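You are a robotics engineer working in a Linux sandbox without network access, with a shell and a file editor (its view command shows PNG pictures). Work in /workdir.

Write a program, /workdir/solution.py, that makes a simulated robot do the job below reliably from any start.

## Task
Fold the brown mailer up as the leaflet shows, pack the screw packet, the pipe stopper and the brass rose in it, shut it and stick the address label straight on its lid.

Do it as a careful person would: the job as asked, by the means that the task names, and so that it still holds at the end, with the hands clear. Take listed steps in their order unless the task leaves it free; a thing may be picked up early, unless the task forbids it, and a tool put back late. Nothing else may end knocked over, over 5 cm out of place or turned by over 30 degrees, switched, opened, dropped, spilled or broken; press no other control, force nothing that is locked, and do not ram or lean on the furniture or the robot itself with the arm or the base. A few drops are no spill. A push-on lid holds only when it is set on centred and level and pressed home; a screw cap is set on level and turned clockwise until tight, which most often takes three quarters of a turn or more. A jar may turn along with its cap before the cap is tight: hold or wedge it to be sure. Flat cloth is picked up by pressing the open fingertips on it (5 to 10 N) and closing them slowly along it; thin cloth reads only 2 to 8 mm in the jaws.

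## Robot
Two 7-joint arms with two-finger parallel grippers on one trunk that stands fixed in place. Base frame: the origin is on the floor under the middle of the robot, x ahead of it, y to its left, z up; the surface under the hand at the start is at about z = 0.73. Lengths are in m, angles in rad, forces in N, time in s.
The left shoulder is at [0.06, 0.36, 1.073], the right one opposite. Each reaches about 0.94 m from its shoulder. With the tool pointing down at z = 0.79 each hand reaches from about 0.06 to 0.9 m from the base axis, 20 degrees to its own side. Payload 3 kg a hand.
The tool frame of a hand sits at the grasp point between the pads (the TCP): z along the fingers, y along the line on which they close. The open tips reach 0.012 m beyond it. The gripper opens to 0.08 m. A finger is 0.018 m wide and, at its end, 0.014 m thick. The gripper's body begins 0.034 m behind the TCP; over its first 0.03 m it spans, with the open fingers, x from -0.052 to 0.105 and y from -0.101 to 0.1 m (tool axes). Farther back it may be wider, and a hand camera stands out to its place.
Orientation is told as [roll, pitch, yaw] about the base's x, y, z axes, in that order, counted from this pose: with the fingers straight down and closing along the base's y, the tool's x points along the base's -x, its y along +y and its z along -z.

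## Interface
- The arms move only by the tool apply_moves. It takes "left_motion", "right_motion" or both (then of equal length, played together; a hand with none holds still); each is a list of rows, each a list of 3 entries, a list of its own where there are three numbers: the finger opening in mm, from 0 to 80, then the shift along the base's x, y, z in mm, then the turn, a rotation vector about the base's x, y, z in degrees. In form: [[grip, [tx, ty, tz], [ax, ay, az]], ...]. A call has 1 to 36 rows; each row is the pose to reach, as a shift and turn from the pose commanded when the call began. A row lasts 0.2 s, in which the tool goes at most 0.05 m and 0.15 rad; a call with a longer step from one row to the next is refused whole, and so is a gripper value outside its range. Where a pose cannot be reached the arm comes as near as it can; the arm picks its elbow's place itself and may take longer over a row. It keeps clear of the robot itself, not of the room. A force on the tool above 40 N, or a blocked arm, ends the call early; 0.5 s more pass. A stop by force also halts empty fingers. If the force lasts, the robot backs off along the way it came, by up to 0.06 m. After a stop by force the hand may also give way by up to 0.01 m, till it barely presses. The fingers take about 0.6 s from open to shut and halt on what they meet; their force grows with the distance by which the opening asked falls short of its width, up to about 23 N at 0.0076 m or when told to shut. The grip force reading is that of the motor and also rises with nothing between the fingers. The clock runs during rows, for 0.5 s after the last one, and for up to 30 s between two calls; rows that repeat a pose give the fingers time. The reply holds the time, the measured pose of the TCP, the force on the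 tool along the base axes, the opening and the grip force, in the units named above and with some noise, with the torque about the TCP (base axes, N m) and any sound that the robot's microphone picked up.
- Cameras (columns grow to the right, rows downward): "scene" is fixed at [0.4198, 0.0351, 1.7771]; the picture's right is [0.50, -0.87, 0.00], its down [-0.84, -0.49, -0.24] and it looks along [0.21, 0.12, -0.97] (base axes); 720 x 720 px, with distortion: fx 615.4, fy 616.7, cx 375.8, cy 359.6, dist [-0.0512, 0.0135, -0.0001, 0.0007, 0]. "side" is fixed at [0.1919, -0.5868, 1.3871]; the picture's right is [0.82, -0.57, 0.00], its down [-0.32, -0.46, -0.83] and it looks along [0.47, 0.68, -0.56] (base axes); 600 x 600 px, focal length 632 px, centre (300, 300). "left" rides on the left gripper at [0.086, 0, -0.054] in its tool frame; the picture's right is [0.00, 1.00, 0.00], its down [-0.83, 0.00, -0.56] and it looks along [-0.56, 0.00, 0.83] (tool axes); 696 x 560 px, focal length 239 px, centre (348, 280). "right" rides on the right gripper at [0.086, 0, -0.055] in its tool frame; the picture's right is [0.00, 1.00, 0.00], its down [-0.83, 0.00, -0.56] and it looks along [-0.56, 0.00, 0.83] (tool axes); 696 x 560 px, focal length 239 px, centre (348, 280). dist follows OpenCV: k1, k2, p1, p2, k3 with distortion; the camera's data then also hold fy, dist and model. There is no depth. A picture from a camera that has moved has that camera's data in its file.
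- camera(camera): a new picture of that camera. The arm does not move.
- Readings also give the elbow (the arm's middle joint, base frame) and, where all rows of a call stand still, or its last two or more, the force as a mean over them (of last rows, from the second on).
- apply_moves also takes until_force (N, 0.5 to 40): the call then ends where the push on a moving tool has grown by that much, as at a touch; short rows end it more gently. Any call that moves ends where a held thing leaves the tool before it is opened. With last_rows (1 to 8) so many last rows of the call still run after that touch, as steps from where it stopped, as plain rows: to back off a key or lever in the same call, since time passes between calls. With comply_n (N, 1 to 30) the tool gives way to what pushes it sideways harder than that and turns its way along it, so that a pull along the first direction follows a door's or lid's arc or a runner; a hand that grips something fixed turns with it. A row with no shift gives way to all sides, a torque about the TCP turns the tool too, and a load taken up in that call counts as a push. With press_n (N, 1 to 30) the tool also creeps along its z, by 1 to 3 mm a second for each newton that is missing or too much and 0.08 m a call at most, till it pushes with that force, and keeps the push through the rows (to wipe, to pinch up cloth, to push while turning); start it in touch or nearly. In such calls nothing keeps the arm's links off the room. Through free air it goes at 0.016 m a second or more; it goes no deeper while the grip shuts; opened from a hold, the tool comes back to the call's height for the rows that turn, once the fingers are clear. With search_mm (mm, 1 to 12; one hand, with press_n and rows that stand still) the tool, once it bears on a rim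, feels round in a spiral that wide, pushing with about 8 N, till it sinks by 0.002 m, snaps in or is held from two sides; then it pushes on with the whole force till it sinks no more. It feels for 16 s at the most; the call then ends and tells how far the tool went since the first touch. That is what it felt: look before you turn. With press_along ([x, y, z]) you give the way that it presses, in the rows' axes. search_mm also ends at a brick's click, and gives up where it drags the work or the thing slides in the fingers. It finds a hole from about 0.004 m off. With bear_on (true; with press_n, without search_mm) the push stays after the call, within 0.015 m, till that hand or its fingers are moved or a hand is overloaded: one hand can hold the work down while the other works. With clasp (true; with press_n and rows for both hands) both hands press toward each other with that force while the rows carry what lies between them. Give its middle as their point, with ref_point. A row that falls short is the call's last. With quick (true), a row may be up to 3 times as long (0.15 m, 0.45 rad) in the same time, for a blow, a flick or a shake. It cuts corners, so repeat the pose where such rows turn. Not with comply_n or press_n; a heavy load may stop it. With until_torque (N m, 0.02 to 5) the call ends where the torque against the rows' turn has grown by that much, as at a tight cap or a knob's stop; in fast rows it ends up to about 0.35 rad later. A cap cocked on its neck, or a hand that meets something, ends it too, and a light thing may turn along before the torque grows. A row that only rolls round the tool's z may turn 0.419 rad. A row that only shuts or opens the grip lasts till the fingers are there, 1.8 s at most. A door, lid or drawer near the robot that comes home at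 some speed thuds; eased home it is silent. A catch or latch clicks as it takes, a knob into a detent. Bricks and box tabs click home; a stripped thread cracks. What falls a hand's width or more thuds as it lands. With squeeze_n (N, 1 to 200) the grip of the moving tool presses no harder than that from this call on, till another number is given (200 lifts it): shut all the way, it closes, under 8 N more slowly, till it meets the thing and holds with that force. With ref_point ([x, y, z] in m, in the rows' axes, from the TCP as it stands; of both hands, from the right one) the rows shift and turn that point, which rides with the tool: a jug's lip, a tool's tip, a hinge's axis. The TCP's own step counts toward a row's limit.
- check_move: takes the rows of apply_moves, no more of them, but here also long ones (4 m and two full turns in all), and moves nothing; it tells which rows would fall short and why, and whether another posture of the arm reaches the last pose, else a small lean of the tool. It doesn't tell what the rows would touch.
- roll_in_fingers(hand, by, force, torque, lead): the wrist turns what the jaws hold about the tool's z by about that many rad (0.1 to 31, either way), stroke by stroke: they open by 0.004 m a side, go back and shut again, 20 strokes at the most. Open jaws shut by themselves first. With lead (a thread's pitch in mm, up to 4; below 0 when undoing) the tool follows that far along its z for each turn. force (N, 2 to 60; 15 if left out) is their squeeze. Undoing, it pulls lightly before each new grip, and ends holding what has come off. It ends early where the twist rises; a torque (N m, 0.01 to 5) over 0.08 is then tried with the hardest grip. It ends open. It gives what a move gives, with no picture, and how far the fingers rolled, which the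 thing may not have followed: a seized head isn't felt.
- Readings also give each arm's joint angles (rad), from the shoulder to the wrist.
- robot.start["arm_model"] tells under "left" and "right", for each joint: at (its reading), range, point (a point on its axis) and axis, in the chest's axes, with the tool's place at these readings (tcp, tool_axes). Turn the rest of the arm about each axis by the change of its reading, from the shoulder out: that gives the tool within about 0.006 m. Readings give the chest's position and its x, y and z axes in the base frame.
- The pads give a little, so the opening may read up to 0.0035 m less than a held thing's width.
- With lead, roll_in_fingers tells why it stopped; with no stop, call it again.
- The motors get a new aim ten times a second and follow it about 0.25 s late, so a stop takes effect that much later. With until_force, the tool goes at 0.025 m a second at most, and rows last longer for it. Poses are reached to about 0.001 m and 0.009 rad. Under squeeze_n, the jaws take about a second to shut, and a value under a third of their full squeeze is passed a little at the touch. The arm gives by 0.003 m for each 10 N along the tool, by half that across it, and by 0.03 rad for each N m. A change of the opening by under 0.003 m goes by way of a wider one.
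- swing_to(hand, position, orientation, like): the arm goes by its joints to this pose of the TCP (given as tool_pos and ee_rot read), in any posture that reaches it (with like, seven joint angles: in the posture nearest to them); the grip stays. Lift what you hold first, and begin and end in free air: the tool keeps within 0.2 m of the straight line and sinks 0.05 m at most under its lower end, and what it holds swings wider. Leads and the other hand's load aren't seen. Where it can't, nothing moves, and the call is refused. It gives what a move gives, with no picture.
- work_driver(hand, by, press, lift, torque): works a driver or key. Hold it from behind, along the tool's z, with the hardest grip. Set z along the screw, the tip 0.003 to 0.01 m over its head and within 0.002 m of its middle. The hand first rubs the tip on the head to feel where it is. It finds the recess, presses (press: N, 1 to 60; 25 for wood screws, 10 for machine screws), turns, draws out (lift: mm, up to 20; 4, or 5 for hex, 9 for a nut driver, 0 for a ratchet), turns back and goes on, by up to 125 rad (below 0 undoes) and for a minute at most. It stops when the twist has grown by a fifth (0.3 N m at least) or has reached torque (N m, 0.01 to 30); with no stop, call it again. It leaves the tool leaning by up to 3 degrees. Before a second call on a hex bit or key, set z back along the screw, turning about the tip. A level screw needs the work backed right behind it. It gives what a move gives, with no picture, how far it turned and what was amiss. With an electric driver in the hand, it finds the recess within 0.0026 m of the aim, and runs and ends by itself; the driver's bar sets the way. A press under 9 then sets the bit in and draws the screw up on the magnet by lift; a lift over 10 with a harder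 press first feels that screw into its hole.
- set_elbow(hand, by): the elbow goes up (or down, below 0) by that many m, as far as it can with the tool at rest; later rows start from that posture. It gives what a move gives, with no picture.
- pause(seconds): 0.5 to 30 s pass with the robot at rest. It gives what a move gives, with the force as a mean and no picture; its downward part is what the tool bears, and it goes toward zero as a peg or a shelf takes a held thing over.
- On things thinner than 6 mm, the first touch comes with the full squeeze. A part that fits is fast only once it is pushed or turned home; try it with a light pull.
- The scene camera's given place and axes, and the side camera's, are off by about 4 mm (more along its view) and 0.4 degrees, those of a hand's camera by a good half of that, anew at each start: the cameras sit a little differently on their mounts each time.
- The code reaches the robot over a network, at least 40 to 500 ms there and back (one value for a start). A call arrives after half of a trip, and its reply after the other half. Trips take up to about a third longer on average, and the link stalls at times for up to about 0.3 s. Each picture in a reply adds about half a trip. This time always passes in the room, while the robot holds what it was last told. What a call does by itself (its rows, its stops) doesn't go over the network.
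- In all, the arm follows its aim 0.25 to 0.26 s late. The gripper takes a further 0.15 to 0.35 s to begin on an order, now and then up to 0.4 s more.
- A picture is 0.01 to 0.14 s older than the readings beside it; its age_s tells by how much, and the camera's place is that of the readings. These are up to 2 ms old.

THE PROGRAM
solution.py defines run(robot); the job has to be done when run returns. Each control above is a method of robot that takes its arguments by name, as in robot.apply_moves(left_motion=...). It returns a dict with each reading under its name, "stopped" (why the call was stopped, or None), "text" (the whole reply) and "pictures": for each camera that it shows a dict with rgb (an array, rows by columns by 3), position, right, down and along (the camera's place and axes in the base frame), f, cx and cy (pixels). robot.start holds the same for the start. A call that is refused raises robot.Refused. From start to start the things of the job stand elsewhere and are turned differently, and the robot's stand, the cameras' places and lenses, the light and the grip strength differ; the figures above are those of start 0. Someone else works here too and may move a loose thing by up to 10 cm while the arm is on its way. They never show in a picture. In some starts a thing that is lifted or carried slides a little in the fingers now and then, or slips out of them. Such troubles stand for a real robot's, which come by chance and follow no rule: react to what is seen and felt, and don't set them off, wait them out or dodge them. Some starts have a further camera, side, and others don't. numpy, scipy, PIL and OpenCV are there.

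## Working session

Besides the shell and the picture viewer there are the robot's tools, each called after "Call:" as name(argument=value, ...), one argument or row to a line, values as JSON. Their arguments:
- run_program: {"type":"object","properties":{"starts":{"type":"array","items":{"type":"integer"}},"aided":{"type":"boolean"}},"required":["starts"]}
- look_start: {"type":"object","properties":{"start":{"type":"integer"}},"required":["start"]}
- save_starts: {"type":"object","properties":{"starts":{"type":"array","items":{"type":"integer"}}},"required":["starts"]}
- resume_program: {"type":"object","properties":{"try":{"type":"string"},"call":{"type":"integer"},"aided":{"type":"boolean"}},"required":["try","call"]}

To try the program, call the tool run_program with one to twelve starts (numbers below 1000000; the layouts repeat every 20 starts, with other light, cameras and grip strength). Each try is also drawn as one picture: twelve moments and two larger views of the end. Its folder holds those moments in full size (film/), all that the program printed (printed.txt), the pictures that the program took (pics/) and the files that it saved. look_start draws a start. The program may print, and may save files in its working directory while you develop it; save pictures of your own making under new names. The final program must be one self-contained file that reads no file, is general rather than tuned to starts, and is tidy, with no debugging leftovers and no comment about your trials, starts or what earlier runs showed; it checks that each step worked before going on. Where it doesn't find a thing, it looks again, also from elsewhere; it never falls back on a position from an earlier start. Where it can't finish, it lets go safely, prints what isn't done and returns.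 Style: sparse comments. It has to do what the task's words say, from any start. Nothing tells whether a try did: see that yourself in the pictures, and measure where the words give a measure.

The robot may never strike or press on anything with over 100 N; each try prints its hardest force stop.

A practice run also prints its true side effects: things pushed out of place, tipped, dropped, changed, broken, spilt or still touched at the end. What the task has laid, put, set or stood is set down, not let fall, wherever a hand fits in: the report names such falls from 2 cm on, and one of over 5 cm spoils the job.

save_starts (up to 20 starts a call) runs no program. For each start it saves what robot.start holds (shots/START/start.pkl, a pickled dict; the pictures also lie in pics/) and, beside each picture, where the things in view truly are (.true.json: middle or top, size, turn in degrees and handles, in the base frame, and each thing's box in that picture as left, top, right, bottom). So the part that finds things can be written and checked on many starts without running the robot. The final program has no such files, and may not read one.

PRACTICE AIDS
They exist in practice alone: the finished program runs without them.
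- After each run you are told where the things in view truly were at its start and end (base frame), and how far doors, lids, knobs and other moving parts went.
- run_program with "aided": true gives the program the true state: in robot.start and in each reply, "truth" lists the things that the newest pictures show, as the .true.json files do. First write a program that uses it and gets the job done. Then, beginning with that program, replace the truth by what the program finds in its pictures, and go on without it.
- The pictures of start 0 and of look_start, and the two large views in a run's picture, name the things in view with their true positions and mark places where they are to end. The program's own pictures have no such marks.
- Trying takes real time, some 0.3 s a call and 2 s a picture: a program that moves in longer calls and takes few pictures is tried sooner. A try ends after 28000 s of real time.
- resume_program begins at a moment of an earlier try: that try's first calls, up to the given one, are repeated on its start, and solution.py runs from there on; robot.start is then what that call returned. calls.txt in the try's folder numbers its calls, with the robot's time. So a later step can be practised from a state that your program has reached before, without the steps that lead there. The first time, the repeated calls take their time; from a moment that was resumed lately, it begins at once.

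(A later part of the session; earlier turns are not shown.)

```bash
cd /workdir; ls; ls dev runs | head -120
```

```text
__pycache__
dev
pics
runs
shots
solution.py
start0
dev:
a.png
b.png
base.py
base_old.py
clear.py
dbg.py
e1.py
e2.py
e3.py
geo.py
hh.py
ik.py
lib2.py
m0.png
m1.png
mk.sh
model.py
mont.py
ortho.py
p.sh
s1.py
s2.py
summ.py
swivel.py
x_grasp.py
x_label.py
x_pry.py

runs:
002_start7
003_start7
004_start7
005_start7
006_start7
007_start7
008_start7
009_start7
010_start7
011_start14
012_start14
013_start7
014_start7
015_start7
016_start7
017_start7
018_start7
019_start7
020_start7
021_start7
022_start7
023_start7
024_start7
025_start7
026_start7
027_start7
028_start8
029_start8
030_start8
031_start8
032_start8
033_start8
034_start8
035_start8
036_start8
037_start8
038_start8
039_start8
040_start8
041_start8
042_start8
043_start8
044_start8
045_start8
046_start8
047_start8
048_start8
049_start8
050_start8
051_start8
052_start8
053_start8
054_start8
055_start8
056_start8
057_start8
058_start8
059_start8
060_start8
061_start8
062_start8
063_start8
064_start8
065_start8
066_start18
066_start4
066_start7
066_start9
067_start8
068_start7
068_start8
069_start8
070_start8
071_start8
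072_start8
```

```bash
cd /workdir; cat dev/base.py dev/dbg.py
```

```text
import math, re
import numpy as np, cv2
from scipy.spatial.transform import Rotation as Rot

X, Y, Z = np.eye(3)
DOWN = np.diag([-1.0, 1.0, -1.0])
TIP = 12.0
ELBOW_OUT = [-1.2, 1.05, 1.4, 2.4, -1.3, 1.15, -0.4]
HANDS = ("left", "right")
SIDE = {"left": 1, "right": -1}
OTHER = {"left": "right", "right": "left"}


def V(*a):
    return np.array(a, float)


def cs(deg):
    return math.cos(math.radians(deg)), math.sin(math.radians(deg))


def rot(axis, deg):
    return Rot.from_rotvec(np.asarray(axis, float) * math.radians(deg)).as_matrix()


def ori(yaw=0, du=0, dv=0):
    """A hand's attitude: its yaw, and the wrist's lean toward +u and +v."""
    return V(yaw, du, dv)


def mat(o):
    return Rot.from_euler("XYZ", [-o[2], o[1], o[0]], degrees=True).as_matrix() @ DOWN


def out(h, lean=0, du=0):
    """Jaws closing along u, camera on the outside."""
    return ori(-90 * SIDE[h], du, lean * SIDE[h])


class Trouble(Exception):
    pass


class Arms:
    """Moves the fingertips in the mailer's frame (mm): u toward the lid, v left, z up from the board."""

    def __init__(self, robot):
        self.robot, self.last = robot, robot.start
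        self.O, self.F = V(0, 0, 742), np.eye(3)
        self.aim, self.grip, self.clicks = {}, {}, 0
        for h in HANDS:
            self.aim[h] = self.measured(h)
            self.sync(h)
            self.grip[h] = min(80.0, self.width(h))

    def frame(self, x, y, yaw):
        self.O, self.F = V(x, y, self.O[2]), rot(Z, yaw)

    def measured(self, h):
        R = Rot.from_euler("xyz", self.last[h + "_ee_rot"]).as_matrix() @ DOWN
        return 1000 * np.array(self.last[h + "_tool_pos"]), R

    def local(self, h, p, R):
        a = Rot.from_matrix(self.F.T @ R @ DOWN).as_euler("XYZ", degrees=True)
        yaw = a[2] - 360 * round((a[2] + 70 * SIDE[h]) / 360)
        return self.F.T @ (p + R[:, 2] * TIP - self.O), ori(yaw, a[1], -a[0])

    def at(self, h):
        return self.local(h, *self.measured(h))[0]

    def cmd(self, h):
        return self.local(h, *self.aim[h])[0]

    def attitude(self, h):
        return self.local(h, *self.aim[h])[1]

    def force(self, h):
        return self.F.T @ np.array(self.last[h + "_contact_force"])

    def width(self, h):
        return 1000 * self.last[h + "_gripper_width"]

    def sync(self, h):
        """Takes the aim from the readings, allowing for the arm's give."""
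        p, R = self.measured(h)
        f, z = np.array(self.last[h + "_contact_force"]), R[:, 2]
        if Rot.from_matrix(R @ self.aim[h][1].T).magnitude() < 0.04:
            R = self.aim[h][1]
        self.aim[h] = p - 0.15 * (f + z * (f @ z)), R

    def elbow_out(self, h):
        """Swings the elbow to the side, which keeps the wrist away from its singular pose."""
        p, R = self.aim[h]
        self.last = self.robot.swing_to(hand=h, position=(p / 1000).tolist(), like=ELBOW_OUT,
                                        orientation=Rot.from_matrix(R @ DOWN).as_euler("xyz").tolist())

    def rows(self, ways, step, turn):
        """Cuts waypoints (place[, attitude[, opening]]; None keeps a value) into rows."""
        now = {h: (*self.local(h, *self.aim[h]), self.grip[h]) for h in ways}
        rows = {h: [] for h in ways}
        for k in range(max(map(len, ways.values()))):
            to, n = {}, 1
            for h, way in ways.items():
                w = way[k] if k < len(way) else ()
                w = (w if isinstance(w, tuple) else (w,)) + (None,) * 3
                to[h] = [a if b is None else b for a, b in zip(now[h], w)]
                angle = np.linalg.norm(to[h][1] - now[h][1])
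                n = max(n, math.ceil(np.linalg.norm(to[h][0] - now[h][0]) / step - 1e-6), math.ceil(angle / turn - 1e-6))
            for h in ways:
                for t in np.arange(1, n + 1) / n:
                    p, o = (a + (b - a) * t for a, b in zip(now[h][:2], to[h]))
                    R = self.F @ mat(o)
                    rows[h].append((self.O + self.F @ p - R[:, 2] * TIP, R, to[h][2]))
            now = to
        return rows

    def go(self, ways, step=40, turn=7.5, hold=0, carry=False, **how):
        """Plays waypoints; True if an until_force touch ended them."""
        rows = self.rows({h: w if isinstance(w, list) else [w] for h, w in ways.items()}, step, turn)
        rows = {h: r + [r[-1]] * hold for h, r in rows.items()}
        if "press_along" in how:
            how["press_along"] = (self.F @ how["press_along"]).tolist()
        for _ in range(20):
            motion = {}
            for h, r in rows.items():
                p0, R0 = self.aim[h]
                motion[h + "_motion"] = [[float(g), (p - p0).tolist(), Rot.from_matrix(R @ R0.T).as_rotvec(degrees=True).tolist()]
                                         for p, R, g in r[:36]]
            self.last = self.robot.apply_moves(**motion, **how)
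            self.clicks += "click" in self.last["text"]
            stop = self.last["stopped"] or ""
            row = re.search(r"in row (\d+)", stop)
            done = min(int(row[1]) if row else 36, len(r))
            for h, r in rows.items():
                self.aim[h], self.grip[h] = r[done - 1][:2], r[done - 1][2]
            for h in HANDS if stop else rows if "press_n" in how else ():
                self.sync(h)
            if "until_force" in how and "changed by" in stop:
                return True
            if "held thing" in stop and not carry:
                # Card that snaps between the jaws reads as a lost hold.
                rows = {h: r[done - 1:] for h, r in rows.items()}
                continue
            if stop or any(np.linalg.norm(self.measured(h)[0] - self.aim[h][0]) > 22 for h in rows):
                raise Trouble(stop or "a pose was out of reach")
            if done == len(r):
                return False
            rows = {h: r[done:] for h, r in rows.items()}
        raise Trouble("a move kept being cut short")
QUIET = []
def posture(A, h):
    return f"e{A.last[h + '_elbow'][2]:.2f} q" + ",".join(f"{x:.1f}" for x in A.last[h + "_joint angles"][4:])
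def show(A, tag, *hs):
    if QUIET: return
    s = f"{tag} t={A.last['clock']:.0f} c{A.clicks}"
    for h in hs or HANDS:
        s += f" | {h[0]} {np.round(A.at(h),1).tolist()} d {np.round(A.cmd(h) - A.at(h)).astype(int).tolist()} F {np.round(A.force(h),1).tolist()} w {A.width(h):.0f}"
    if A.last["stopped"]: s += " STOP " + str(A.last["stopped"])[11:90]
    extra = [l[:150] for l in A.last["text"].split("\n") if not l.startswith(("clock", "left_", "right_", "chest", "left joints", "right joints", "stop"))]
    print(s.replace(", ", ","), *extra)
KNOWN = {}
def truth(A, *cams):
    T = {}
    for c in cams:
        r = A.robot.camera(camera=c)
        if "heard" in r["text"]: print("   (camera)", [l for l in r["text"].split("\n") if "heard" in l])
        for t in r.get("truth", []): T[t["name"]] = t
    s = ""
    for n, t in sorted(T.items()):
        k = "".join(w[0] for w in n.split()[2:])
        if "now" in t and abs(t["now"] - KNOWN.get(k, 0)) > 1.5: s += f" {k}={t['now']:.0f}"; KNOWN[k] = round(t["now"])
    m = T.get("brown mailer")
    if m: s += f" box {np.round(A.F.T @ (np.array(m['centre']) * 1000 - A.O)).astype(int).tolist()} y{m['yaw']+90:.0f} t{m['tilt']}"
    if not QUIET: print("   T:" + s.replace(", ", ","))
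    return T
def find(A, *cams):
    T = truth(A, *cams)
    m = T.get("brown mailer")
    if m:
        ax = [t["axis"] for n, t in T.items() if n.endswith(("front wall", "back wall"))]
        A.frame(m["centre"][0] * 1000, m["centre"][1] * 1000, math.degrees(math.atan(-ax[0][0] / ax[0][1])) if ax else m["yaw"] + 90)
    return T
def run(robot):
    A = Arms(robot)
    try: main(A)
    except Trouble as e:
        QUIET.clear(); print(KNOWN)
        print("TROUBLE", str(e)[:200]); show(A, "ABORT"); truth(A, "side", "scene")
```

```bash
cd /workdir; cat dev/s1.py
```

```text
def ease(p, o=None, g=None, zs=(22, 12, 6, 3, 1, 0)):
    return [(p + Z * z, o, g) for z in zs]
def press(A, h, spot, o, g=76, push=27):
    A.go({h: ease(V(*spot, 8), o, g, (25, 12, 5, 2))})
    A.go({h: V(*spot, 2)}, step=1.5, hold=1)
    A.go({h: A.cmd(h) + (A.force(h) - Z * push) * V(0.25, 0.25, 0.36)}, step=2, hold=1)
def release(A, h, *to):
    A.go({h: [A.at(h) + Z * 3, A.at(h) + Z * 25, *to]})
def park(A, *hs):
    A.go({h: [V(*A.cmd(h)[:2], max(130, A.cmd(h)[2])), (V(20, 200 * SIDE[h], 150), out(h))] for h in hs})
    for h in hs:
        if A.last[h + "_elbow"][2] > 1.31: a = posture(A, h); A.elbow_out(h); print("park", a, "->", posture(A, h))
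class Flap:
    def __init__(self, hinge, n, length, half):
        self.H, self.n, self.L, self.half = V(*hinge, 0), V(*n, 0), length, half
    def tip(self, a, lap=12):
        c, s = cs(a)
        if a <= 90: return self.H + self.n * (self.L * c + 1.5 * s + self.half) + Z * (1.5 + self.L * s - lap)
        r = self.L - 12
        return self.H + self.n * (r * c + 1.5 * s + self.half) + Z * (1.5 + r * s - 1.5 * c)
def pry(A, h, f, o, top=40, N=10):
    R = mat(o)
    low = 9 * abs(R[2, 0]) + 14 * abs(R[2, 1])
    p = f.H + f.n * (f.L + f.half + 2.5) + Z * low
    goal = 1.15
    def seat():
        for _ in range(6):
            z = A.at(h)[2] - low
            if z < goal + 0.4: break
            A.go({h: A.cmd(h) - Z * min(0.7, (z - goal) * 0.6)}, step=0.35, hold=1)
        return z
    A.go({h: ease(p + Z * 1.8, o, 0)}, hold=1)
    z = seat()
    A.go({h: [A.cmd(h)] * 5}, press_n=3, press_along=-f.n); z1, r1 = A.at(h)[2] - low, (A.at(h) - f.H) @ f.n - f.L - f.half
    z2 = seat()
    p = A.cmd(h)
    way = [p + f.L * (f.n * (c - 1) + Z * s) for c, s in (cs(top * k) for k in (.15, .4, .7, 1))]
    A.go({h: [p] * 7 + way}, press_n=N, press_along=-f.n)
    print(f"pry {z:.1f} {z1:.1f} r{r1:.1f} {z2:.1f} F{A.force(h) @ f.n:.0f}")
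def safe_pry(A, h, f, o, hold):
    for _ in range(3):
        try: return pry(A, h, f, o)
        except Trouble as e:
            print("pry trouble", str(e)[:160])
            A.go({h: A.at(h) + Z * 25 + f.n * 4}); hold()
def raise_flap(A, name, h, f, o, spot, oh, to, oend=None):
    k = OTHER[h]
    A.go({h: (f.H + f.n * (f.L + f.half + 3) + Z * 90, o, 0), k: (V(*spot, 90), oh, 76)})
    press(A, k, spot, oh)
    for _ in range(4):
        safe_pry(A, h, f, o, lambda: press(A, k, spot, oh))
        p = f.H + f.n * (f.L + f.half + 4)
        A.go({h: [p + Z * 35, p + Z * 20]}, step=20, hold=1); T = find(A, h)
        if T["brown mailer " + name]["now"] > 4: break
    A.go({h: ease(p + Z * 3.5, zs=(8, 4, 1.5, 0))})
    A.go({h: [f.tip(12, 10)] * 5 + [f.tip(a, 10) for a in range(15, 58, 3)]}, press_n=5, press_along=-f.n)
    A.go({h: [(f.tip(a), oend if a > 90 else None) for a in range(65, to + 1, 5)]}, step=6, hold=1); show(A, "top", h); truth(A, h)
    A.go({h: [f.tip(a) for a in range(to - 10, 40, -15)] + [f.tip(30) + f.n * 6 + Z * 60]}, step=15)
    release(A, k, V(*spot, 90)); find(A, h)
def front(A):
    raise_flap(A, "front wall", "right", Flap((-51.4, -28), (-1, 0), 59, 14), out("right"), (58, 50), out("left", 17), 80)
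def tuck(A):
    A.go({"right": (V(285, -120, 130), ori(0))})
    raise_flap(A, "tuck flap", "right", Flap((210, -42), (1, 0), 52.5, 9), ori(0), (86, 62), out("left", 17), 115)
def wing(A, h):
    s = SIDE[h]
    park(A, "left", "right")
    f = Flap((171, 77 * s), (0, s), 51, 9)
    if s < 0: raise_flap(A, "right lid wing", h, f, ori(-90), (78, 72), out("left", 20), 160, ori(-100))
    else: raise_flap(A, "left lid wing", h, f, ori(-90), (78, -36), out("right", 10), 160)
def wall(fb, a, r, lean, v=-26):
    c, s = cs(a)
    return V(fb * (51.4 + r * c + 1.5 * s + 9 * cs(lean)[0]), v, 1.5 + r * s - 1.5 * c - 9 * cs(lean)[1]), ori(0, fb * lean), 0
def back(A):
    def G(a):
        return V(51.4 + (158.6 + min(1, a / 20)) * cs(a)[0], -26, 1.5 + 159.6 * cs(a)[1]) + V(cs(-a / 8)[1], 0, cs(a / 8)[0]) * 14, out("right", 8, -a / 8)
    A.go({"left": (V(3, 172, 90), out("left", 15))})
    press(A, "left", (3, 172), out("left", 15), 70, 25)
    o = out("right", 8)
    A.go({"right": [(V(213, -26, 90), o, 78)] + ease(V(213, -26, 15.5)) + [(*G(0), 40), (None, o, 0)]}, hold=4); show(A, "pinch", "right")
    A.go({"right": [G(a) for a in range(4, 101, 4)]}, hold=1); show(A, "up"); truth(A, "left", "side")
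    A.go({"right": [G(a) for a in range(92, 55, -9)] + [(None, None, 80)]}, hold=3)
    A.go({"right": [A.cmd("right") + Z * 40, (V(205, -26, 185), ori(0), 0), V(205, -26, 95)]}); truth(A, "right", "side")
    f = Flap((51.4, -26), (1, 0), 158.6, 9)
    A.go({"right": [f.tip(a, 16) for a in range(42, 91, 4)] + [wall(1, 90 + 35 * t, 142 - 22 * t, 30 * t) for t in np.linspace(0, 1, 8)]}, step=15, hold=1); show(A, "125", "right"); truth(A, "right", "side")
    A.go({"right": [wall(1, 130, 44, 30)]}, step=8, hold=1); show(A, "130", "right"); truth(A, "right", "side")
    for a in (140, 147, 152): A.go({"right": [wall(1, a, 44, 30)]}, step=2, hold=1); show(A, f"{a}"); truth(A, "right", "side")
    A.go({"right": [wall(1, 135, 48, 30), wall(1, 125, 120, 30), wall(1, 100, 140, 10), wall(1, 70, 150, 0), (V(130, -26, 200), ori(0))]}, step=15); find(A, "right", "side")
    A.go({"right": [V(-120, -26, 200), (V(-120, -26, 25), ori(0))]})
    f = Flap((-51.4, -26), (-1, 0), 59, 9)
    A.go({"right": [f.tip(a) for a in range(30, 91, 5)] + [wall(-1, a, 46, (a - 90) / 5) for a in range(100, 141, 10)]}, step=10, hold=1); show(A, "f140", "right"); truth(A, "right")
    for a in (147, 153): A.go({"right": [wall(-1, a, 46, 10)]}, step=2, hold=1); show(A, f"f{a}", "right"); truth(A, "right")
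    A.go({"right": [f.tip(a) for a in (140, 120, 100, 80)] + [(V(-90, -26, 130), ori(0))]}, step=15); release(A, "left", V(3, 172, 130)); find(A, "right", "side")
EAR_WAY = {-1: ((0, 45, 75, 110), (-45, -45, -30, 0), (-7, -6, -5, -7), (6, 14, 8, 0), (10, 12, 26, 26)),
           1: ((0, 40, 80, 120), (-90, -70, -35, 0), (0, -6, -9, -13), (26, 26, 18, 3), (13, 14, 25, 28))}
def ear_pose(s, fb, e, off=0):
    c, n = cs(e)
    D, P = V(-fb * n, s * c, 0), V(-fb * c, -s * n, 0)
    yaw, du, dv, z = (np.interp(e, EAR_WAY[fb][0], k) for k in EAR_WAY[fb][1:])
    o = ori(yaw * s, du, dv * s)
    x, y = mat(o)[:, 0], mat(o)[:, 1]
    g, half, r = (80 if e < 8 else 66 if e < 22 else 52, 7, np.interp(e, (0, 60), (46, 37))) if fb > 0 else (0, 14, 37)
    corner = 9 * x * math.tanh(5 * x @ P) + half * y * math.tanh(5 * y @ P)
    p = V(fb * 53, 85 * s, z) + (r - corner @ D) * D - (1.5 + off + 9 * abs(x @ P) + half * abs(y @ P)) * P
    return p - y * s * (g / 2 + half - 14 * (g == 0)), o, g
def ear(A, h, fb, to=160):
    s = SIDE[h]
    p, o, g = ear_pose(s, fb, 0, 8)
    if fb > 0: A.go({h: [(V(10, 180 * s, 110), o, g), p + V(-16, 45 * s, 60), p + V(-16, 17 * s, 2), p + V(0, 13 * s, 0), p]})
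    else: A.go({h: [(p + V(25, 35 * s, 65), o * V(1, 0, 1), g), p + V(-3, 28 * s, 15), (p, o)]})
    show(A, "ear0", h)
    for es in (range(0, 41, 5), range(45, 101, 5), range(105, to + 1, 5)):
        A.go({h: [ear_pose(s, fb, e) for e in es]}, step=10, hold=1); show(A, "ear", h); truth(A, h, "scene", OTHER[h])
    A.go({h: [ear_pose(s, fb, e) for e in range(to - 15, 89, -15)] + [V(-5, 95 * s, 85), (V(0, 125 * s, 90), ori(-30 * s))]}, step=20); truth(A, h)
def ears(A, h):
    k, spot = OTHER[h], (0, -162 * SIDE[h])
    A.go({k: (V(*spot, 130), out(k, 12), 70), h: (V(10, 180 * SIDE[h], 130), out(h), 0)})
    press(A, k, spot, out(k, 12), 70, 27); show(A, 'hold', k)
    ear(A, h, 1); ear(A, h, -1)
    if h == "right": square(A, h)
    release(A, k, V(*spot, 130)); find(A, h)
def square(A, h):
    s = SIDE[h]
    o = out(h, 22)
    A.go({h: [(V(10, 170 * s, 150), o, 78), V(75, 160 * s, 125), V(75, 112 * s, 115), V(6, 112 * s, 115)]}, step=15, hold=1); show(A, "sqb", h); truth(A, h, "scene")
    A.go({h: [V(30, 112 * s, 115), V(30, 160 * s, 130), (V(-30, 140 * s, 100), out(h, 10), 0), V(-100, 70 * s, 80), V(-100, 60 * s, 42), V(-64, 60 * s, 42)]}, step=15, hold=1); show(A, "sqf", h); truth(A, h, "scene")
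    A.go({h: [V(-90, 60 * s, 45), V(-90, 70 * s, 80), V(0, 170 * s, 110)]}); truth(A, h, "scene")
def jaw(s, v, z, g, lean=0):
    c, n = cs(lean)
    return V(-10, s * (v - g / 2 * c), z + g / 2 * n), ori(0, -3, s * lean), g
def side(A, h, done):
    s, k = SIDE[h], OTHER[h]
    f, o = Flap((-22, 150.6 * s), (0, s), 58.9, 14), ori(0)
    A.go({h: (f.H + f.n * 77 + Z * 110, o, 0), k: (V(-51.4, -70 * s, 95), out(k, 15, -3), 30) if done else (V(-5, -168 * s, 130), out(k, 12), 70)})
    def hold():
        if done:
            A.go({k: [(V(-51.4, -62 * s, 70), None, 30), V(-51.4, -52 * s, 26), (None, None, 0)]}, step=15, hold=3)
            for _ in range(2): A.go({k: A.cmd(k) + (A.force(k) - Z * 14) * V(0.25, 0.25, 0.36)}, step=2, hold=1)
            show(A, "hold", k)
        else: press(A, k, (-5, -168 * s), out(k, 12), 70, 25)
    hold(); QUIET.append(1)
    for _ in range(4):
        safe_pry(A, h, f, o, hold)
        p = f.H + f.n * (f.L + f.half + 4)
        A.go({h: [p + Z * 35, p + Z * 20]}, step=20, hold=1); truth(A, h)
        if KNOWN.get(h[0] + "wt", 0) + KNOWN.get(h[0] + "iw", 0) > 1.5: break
    A.go({h: ease(p + Z * 2.2, zs=(8, 4, 1.5, 0))}, hold=1)
    p = A.cmd(h) - f.n * 3
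    A.go({h: [p] * 5 + [p + f.L * (f.n * (cs(a)[0] - 1) + Z * (cs(a)[1] - 0.06)) for a in range(5, 57, 3)]}, press_n=5, press_along=-f.n); show(A, "s2", h); truth(A, h)
    A.go({h: [f.tip(a) + V(12 * min(1, (a - 60) / 60), 0, 0) for a in range(65, 131, 5)]}, step=6, hold=1); show(A, "flat", h); truth(A, h)
    A.go({h: [f.tip(a) + X * 12 for a in range(110, 59, -20)] + [V(-10, 200 * s, 80), (V(-10, 158 * s, 80), o, 76)]}, step=15); find(A, h)
    G = lambda b: V(-8, s * (88.2 + 65.5 * cs(b)[0]), 30 + 65 * cs(b)[1])
    A.go({h: [G(0) + Y * s * 5, (G(0), None, 30), (None, None, 0)]}, step=15, hold=3); show(A, "pinch", h)
    A.go({h: [G(b) for b in range(5, 88, 5)]}, hold=1); show(A, "lift", h); truth(A, h, "side")
    A.go({h: [G(b) for b in range(75, 44, -10)] + [(None, None, 62)]}, hold=2)
    A.go({h: [A.cmd(h) + Z * 45, jaw(s, 235, 95, 62, 30), jaw(s, 235, 42, 62, 30)]}); truth(A, h, "side")
    A.go({h: [jaw(s, 140, 42, 62, 30)]}, step=8, hold=1); show(A, "mid", h); truth(A, h, "side")
    A.go({h: [jaw(s, 91, 42, 62, 30)]}, step=5, hold=1); show(A, "in", h); truth(A, h, "side")
    A.go({h: [jaw(s, 91, z, g, l) for z, g, l in ((38, 62, 21), (32, 56, 15), (28, 50, 10), (25, 43, 5))]}, step=4, hold=1); show(A, "half", h); truth(A, h, "side")
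    QUIET.pop(); A.go({h: [jaw(s, 91, 24, g) for g in (37, 31, 25, 19)]}, step=4, hold=2); show(A, "near", h); truth(A, h, "side")
    A.go({h: (V(-12, 85 * s, 24), None, 0)}, hold=3); show(A, "shut", h); truth(A, h, "side")
    A.go({h: (V(-5, 85.5 * s, 22), ori(0))}, hold=3, squeeze_n=4); show(A, "light", h)
    if not done:
        release(A, k, V(0, -180 * s, 110)); square(A, k)
    for _ in range(4):
        A.go({h: A.cmd(h) - Z * min(5, (25 - A.force(h)[2]) * 0.3)}, step=1.5, hold=2); show(A, "palm", h); truth(A, h, "side", "scene")
    A.go({h: A.at(h) + Z}, squeeze_n=200)
    A.go({h: (None, None, 30)}, hold=2); A.go({h: [V(-15, 85 * s, 75), V(0, 170 * s, 110)]})
    if done: A.go({k: [(A.at(k), None, 30)] * 3 + [V(-51, -70 * s, 95), V(0, -170 * s, 110)]})
    find(A, h, "side")
def main(A):
    find(A, "scene")
    if A.last["clock"] < 50:
        QUIET.append(1); park(A, "left", "right")
        front(A); park(A, "left", "right"); tuck(A); park(A, "left", "right"); find(A, "scene", "side")
        back(A); print(KNOWN)
        if KNOWN.get("bw", 0) < 60: return
        A.go({"right": [V(-30, -120, 120), (V(10, -180, 130), out("right"))]}); ears(A, "left"); ears(A, "right"); park(A, "left", "right"); QUIET.pop()
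    QUIET.append(1); find(A, "left", "right"); QUIET.pop(); print(KNOWN)
    if min(KNOWN.get(k, 0) for k in ("lbe", "lfe", "rbe", "rfe")) < 70: return
    side(A, "left", False); park(A, "left", "right")
    if KNOWN["lwt"] < 82: return
    find(A, "left")
    side(A, "right", True); park(A, "left", "right"); find(A, "scene", "side")
```

```bash
cd /workdir; cat dev/s2.py
```

```text
def tilted(yaw, lean):
    """Turned by yaw, with the wrist leaning toward the camera's side."""
    a = Rot.from_matrix(rot(Z, yaw) @ rot(Y, -lean)).as_euler("XYZ", degrees=True)
    return ori(a[2] - 360 * round((a[2] - yaw) / 360), a[1], -a[0])
ITEMS = {"brass rose": (46, (-14, -25), 5, 0), "pipe stopper": (42, (-14, 26), 5, 0), "screw packet": (52, (15, 0), 18, 12)}
def pack(A, name, T):
    h = "left"
    w, spot, lean, off = ITEMS[name]
    for _ in range(3):
        t = T[name]
        p = A.F.T @ (np.array(t["centre"]) * 1000 - A.O) * V(1, 1, 0)
        yaw = -60 if off == 0 else (t["yaw"] - 90 + 170) % 180 - 170
        o = tilted(yaw, lean)
        p = p - rot(Z, yaw) @ X * off + Z * (2.5 + 9 * cs(lean)[1])
        A.go({h: [(p + Z * 60, o, 78), p + Z * 30]}, hold=1)
        if name == "pipe stopper":
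            T.update(truth(A, h)); print("moved", np.round(np.array(T[name]["centre"]) - t["centre"], 3))
            if np.linalg.norm(np.array(T[name]["centre"]) - t["centre"]) > 0.005: continue
        A.go({h: ease(p)}, hold=1)
        if A.force(h)[2] < 6:
            A.go({h: (None, None, 0)}); show(A, "grip", h)
            if A.width(h) > w - 8: break
        show(A, "miss", h); A.go({h: [(None, None, 78), p + Z * 60]}); T.update(truth(A, h))
    o = ori(0, -lean)
    z = 63.5 - 46 * cs(lean)[0] + 17 * cs(lean)[1]
    q = V(*spot, z)
    A.go({h: [p + Z * 70, (V(-25, 130, 110), o), V(-25, spot[1], 100), q + V(-5, 0, 45), q + V(-1, 0, 10), q + Z * 3, q]}, step=35, hold=1, carry=True); show(A, "down", h)
    A.go({h: [(None, None, A.width(h) + 9)] * 2 + [q + V(-5, 0, 45), V(-25, spot[1], 100), (V(-10, 170, 110), ori(-30))]})
def steady(A, k, push=20):
    q = V(-55, 38 * SIDE[k], 60.5)
    A.go({k: [(q + V(-10, 60 * SIDE[k], 50), ori(0), 34)] + ease(q + Z * 1.5, zs=(25, 10, 3, 0))})
    A.go({k: q - Z * 2}, step=1.5, hold=1)
    A.go({k: A.cmd(k) + (A.force(k) - Z * push) * V(0.25, 0.25, 0.36)}, step=2, hold=1); show(A, "steady", k)
def wing_pose(s, w, off=0):
    c, n = cs(w)
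    r = 32
    q = V(51.4 - r * n + (1.5 + off) * c, s * (77 + r * c + (1.5 + off) * n + 3), 126)
    pad = q[0] + 14 * np.interp(w, (75, 100), (1, 0))
    g = min(64, 53.5 + np.interp(w, (125, 160), (22, 1)) - pad) if w > 90 else 60
    return V(pad + g / 2, q[1], q[2]), ori(-90 * s, 0, s * np.interp(w, (0, 45, 90, 130), (38, 48, 60, 70))), g
def wing(A, h, to=171):
    s, k = SIDE[h], OTHER[h]
    A.go({h: (V(30, 180 * s, 165), out(h, 20)), k: (V(-40, -160 * s, 130), ori(30 * s))})
    steady(A, k, 18)
    p, o, g = wing_pose(s, 0, 14)
    A.go({h: [(p + V(0, 35 * s, 55), o, g), p]})
    A.go({h: [wing_pose(s, w) for w in np.linspace(0, to, 17)]}, step=10, hold=1); show(A, "w")
    A.go({h: [wing_pose(s, w) for w in (150, 130, 110, 90)] + [wing_pose(s, 90)[0] + V(0, 15 * s, 5), (V(40, 150 * s, 165), out(h, 20))]}, step=20)
    release(A, k, V(-50, 130 * SIDE[k], 110)); find(A, h)
def along(a): return V(-cs(a)[1], 0, cs(a)[0])
def across(a): return V(cs(a)[0], 0, cs(a)[1])
HINGE = V(51.4, 0, 60.4)
def ridge(h, lid, t, r, lean=0):
    """One fingertip on the tuck flap, r from the fold, and the other on the lid."""
    R = HINGE + 99.7 * along(lid)
    front = R + 1.5 * across(lid + t) + r * along(lid + t)
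    g = (R + 1.5 * across(lid) - front) @ across(lid) / (across(lean) @ across(lid))
    return front + across(lean) * g / 2, out(h, 0, -lean), g
def shut(A, h, P=107):
    tip = lambda t: HINGE + 99.7 * Z + 52.5 * along(t) + 1.5 * across(t)
    palm = lambda t: (tip(t) + V(15, 0, -46), out(h), 80)
    finger = lambda t: (tip(t) + X * 45, out(h), 70)
    A.go({h: [(V(30, 150 * SIDE[h], 230), out(h), 80), V(48, 0, 230), V(48, 0, 175)]})
    A.go({h: [palm(t) for t in range(20, 87, 6)]}, step=6, hold=1)
    p, o, g = finger(38)
    A.go({h: [palm(t) for t in (70, 55, 40)] + [V(33, 0, 215), (p + Z * 15, o, g), p + Z * 5]}, step=15)
    A.go({h: [finger(t) for t in range(38, 91, 6)] + [ridge(h, 0, t, 41) for t in (99, 103, P)]}, step=6, hold=2); show(A, "t", h); truth(A, h)
    A.go({h: [ridge(h, l, P, 41 - l / 10, max(0, l - 30) * 0.7) for l in range(5, 51, 5)]}, step=8, hold=1); show(A, "l50", h); truth(A, h, "left")
    A.go({h: [ridge(h, l, P, 36, (l - 30) * 0.7) for l in (53, 56, 59, 62)]}, step=5, hold=1); show(A, "l62", h); truth(A, h, "left")
    A.go({h: [ridge(h, l, t, r, 24) for l, t, r in ((65, 105, 32), (68, 102, 27), (71, 98, 23))]}, step=5, hold=1); show(A, "l71", h); truth(A, h, "left")
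    on = lambda l, lean, g: (HINGE + 73 * along(l) + 1.5 * across(l) - across(lean) * g / 2, out(h, 0, -lean), g)
    A.go({h: [on(72, 20, 45), on(74, 12, 60), on(78, 4, 70), on(83, 0, 70), on(88, 0, 70), on(92, 0, 70)]}, step=5, hold=1); show(A, "l92", h); truth(A, h, "left")
    A.go({h: A.cmd(h) - Z * 6}, step=2, hold=4); show(A, "push", h); truth(A, h, "left")
    A.go({h: [A.cmd(h) + Z * 20]}, step=2); A.go({h: [A.cmd(h) + Z * 60, V(0, 170 * SIDE[h], 150)]}); find(A, h)
    A.robot.pause(seconds=10); truth(A, h, "left")
def roll(A, h):
    s, k = SIDE[h], OTHER[h]
    A.go({k: (V(-51.4, -70 * s, 95), out(k, 15, -3), 30), h: (V(-10, 200 * s, 130), ori(0), 62)})
    A.go({k: [(V(-51.4, -62 * s, 70), None, 30), V(-51.4, -52 * s, 26), (None, None, 0)]}, step=15, hold=3)
    for _ in range(2): A.go({k: A.cmd(k) + (A.force(k) - Z * 14) * V(0.25, 0.25, 0.36)}, step=2, hold=1)
    A.go({h: [jaw(s, 205, 95, 62, 30), jaw(s, 205, 42, 62, 30), jaw(s, 140, 42, 62, 30)]}, step=15)
    A.go({h: [jaw(s, 91, 42, 62, 30)]}, step=5, hold=1); 
    A.go({h: [jaw(s, 91, z, g, l) for z, g, l in ((38, 62, 21), (32, 56, 15), (28, 50, 10), (25, 43, 5))]}, step=4, hold=1)
    A.go({h: [jaw(s, 91, 24, g) for g in (37, 31, 25, 19)]}, step=4, hold=2); 
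    A.go({h: (V(-12, 85 * s, 24), None, 0)}, hold=3)
    A.go({h: (V(-5, 85.5 * s, 22), ori(0))}, hold=3, squeeze_n=4); 
    for _ in range(3):
        A.go({h: A.cmd(h) - Z * min(5.5, (29 - A.force(h)[2]) * 0.3)}, step=1.5, hold=2); show(A, "palm", h)
    A.go({h: A.at(h) + Z}, squeeze_n=200)
    A.go({h: (None, None, 30)}, hold=2); A.go({h: [V(-15, 85 * s, 75), V(0, 170 * s, 110)]})
    A.go({k: [(A.at(k), None, 30)] * 3 + [V(-51, -70 * s, 95), V(0, -170 * s, 110)]})
    find(A, h, "side")
def label(A, T):
    h, k, lean = "right", "left", 45
    t = T["address label"]
    L = A.F.T @ (np.array(t["centre"]) * 1000 - A.O)
    yaw = t["yaw"] + 90 - math.degrees(math.atan2(A.F[1, 0], A.F[0, 0]))
    R = rot(Z, yaw) @ mat(out(h, 0, -35))
    p, o = L - rot(Z, yaw) @ V(13, 6, 0), A.local(h, A.O, A.F @ R)[1]
    A.go({h: [(p - R[:, 2] * 50 + Z * 30, o, 30), p - R[:, 2] * 45, p - R[:, 2] * 8, p]}, hold=1)
    A.go({h: (None, None, 0)}, hold=2, squeeze_n=5)
    def look(*c):
        t = truth(A, *c).get("address label")
        if t: print("label", np.round(A.F.T @ (np.array(t["centre"]) * 1000 - A.O), 1), t["yaw"], t["tilt"])
    c, n = cs(lean)
    q = V(22 - 35 * n, -28, 62 + 35 * c)
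    A.go({h: [p + Z * 10, p + Z * 45, (q + Z * 30, out(h, 0, -lean)), q + Z * 8]}, step=20, hold=1, carry=True); look(h)
    A.go({h: [q, V(-7, -28, 81), V(-10, -28, 74.5)]}, step=3, hold=1); show(A, "laid", h)
    o = tilted(-112, 44)
    r = V(22, 5, 62) - mat(o)[:, 0] * 9
    A.go({k: [(r + V(20, 60, 45), o, 0), r + V(3, 8, 12), r + Z * 3]}, hold=1); look(k)
    A.go({k: r - Z * 4}, step=2, hold=2); show(A, "press")
    A.go({h: [(None, None, 9)] * 3 + [V(-25, -28, 75), V(-45, -28, 85)]}, step=4, squeeze_n=200); show(A, "off"); look(k, h)
    A.go({h: [V(-60, -60, 120), (V(0, -180, 130), out(h))], k: [r + Z * 5, r + V(0, 5, 20), (V(10, 10, 80), out(k))]}); look(k)
    for u in (11, -11):
        way = []
        for v in (9, -7, -22, -37, -53): way += [V(u, v, 68), V(u, v, 62), V(u, v, 58.5), V(u, v, 58.5), V(u, v, 68)]
        A.go({k: way[:4]}); show(A, "stamp", k); A.go({k: way[4:]})
    A.go({k: V(0, 40, 140)}, hold=1); look(k)
def main(A):
    T = find(A, "scene"); print(KNOWN)
    if KNOWN["rwt"] < 80: roll(A, "right"); park(A, "left", "right")
    if min(KNOWN.get(k, 0) for k in ("lwt", "rwt")) < 80: return
    QUIET.append(1)
    for name in ITEMS: pack(A, name, T)
    QUIET.pop()
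    park(A, "left", "right")
    wing(A, "left"); wing(A, "right")
    if KNOWN["rlw"] < 80: wing(A, "right")
    park(A, "left", "right")
    if min(KNOWN["llw"], KNOWN["rlw"]) < 80: return
    shut(A, "right")
    print(KNOWN)
```

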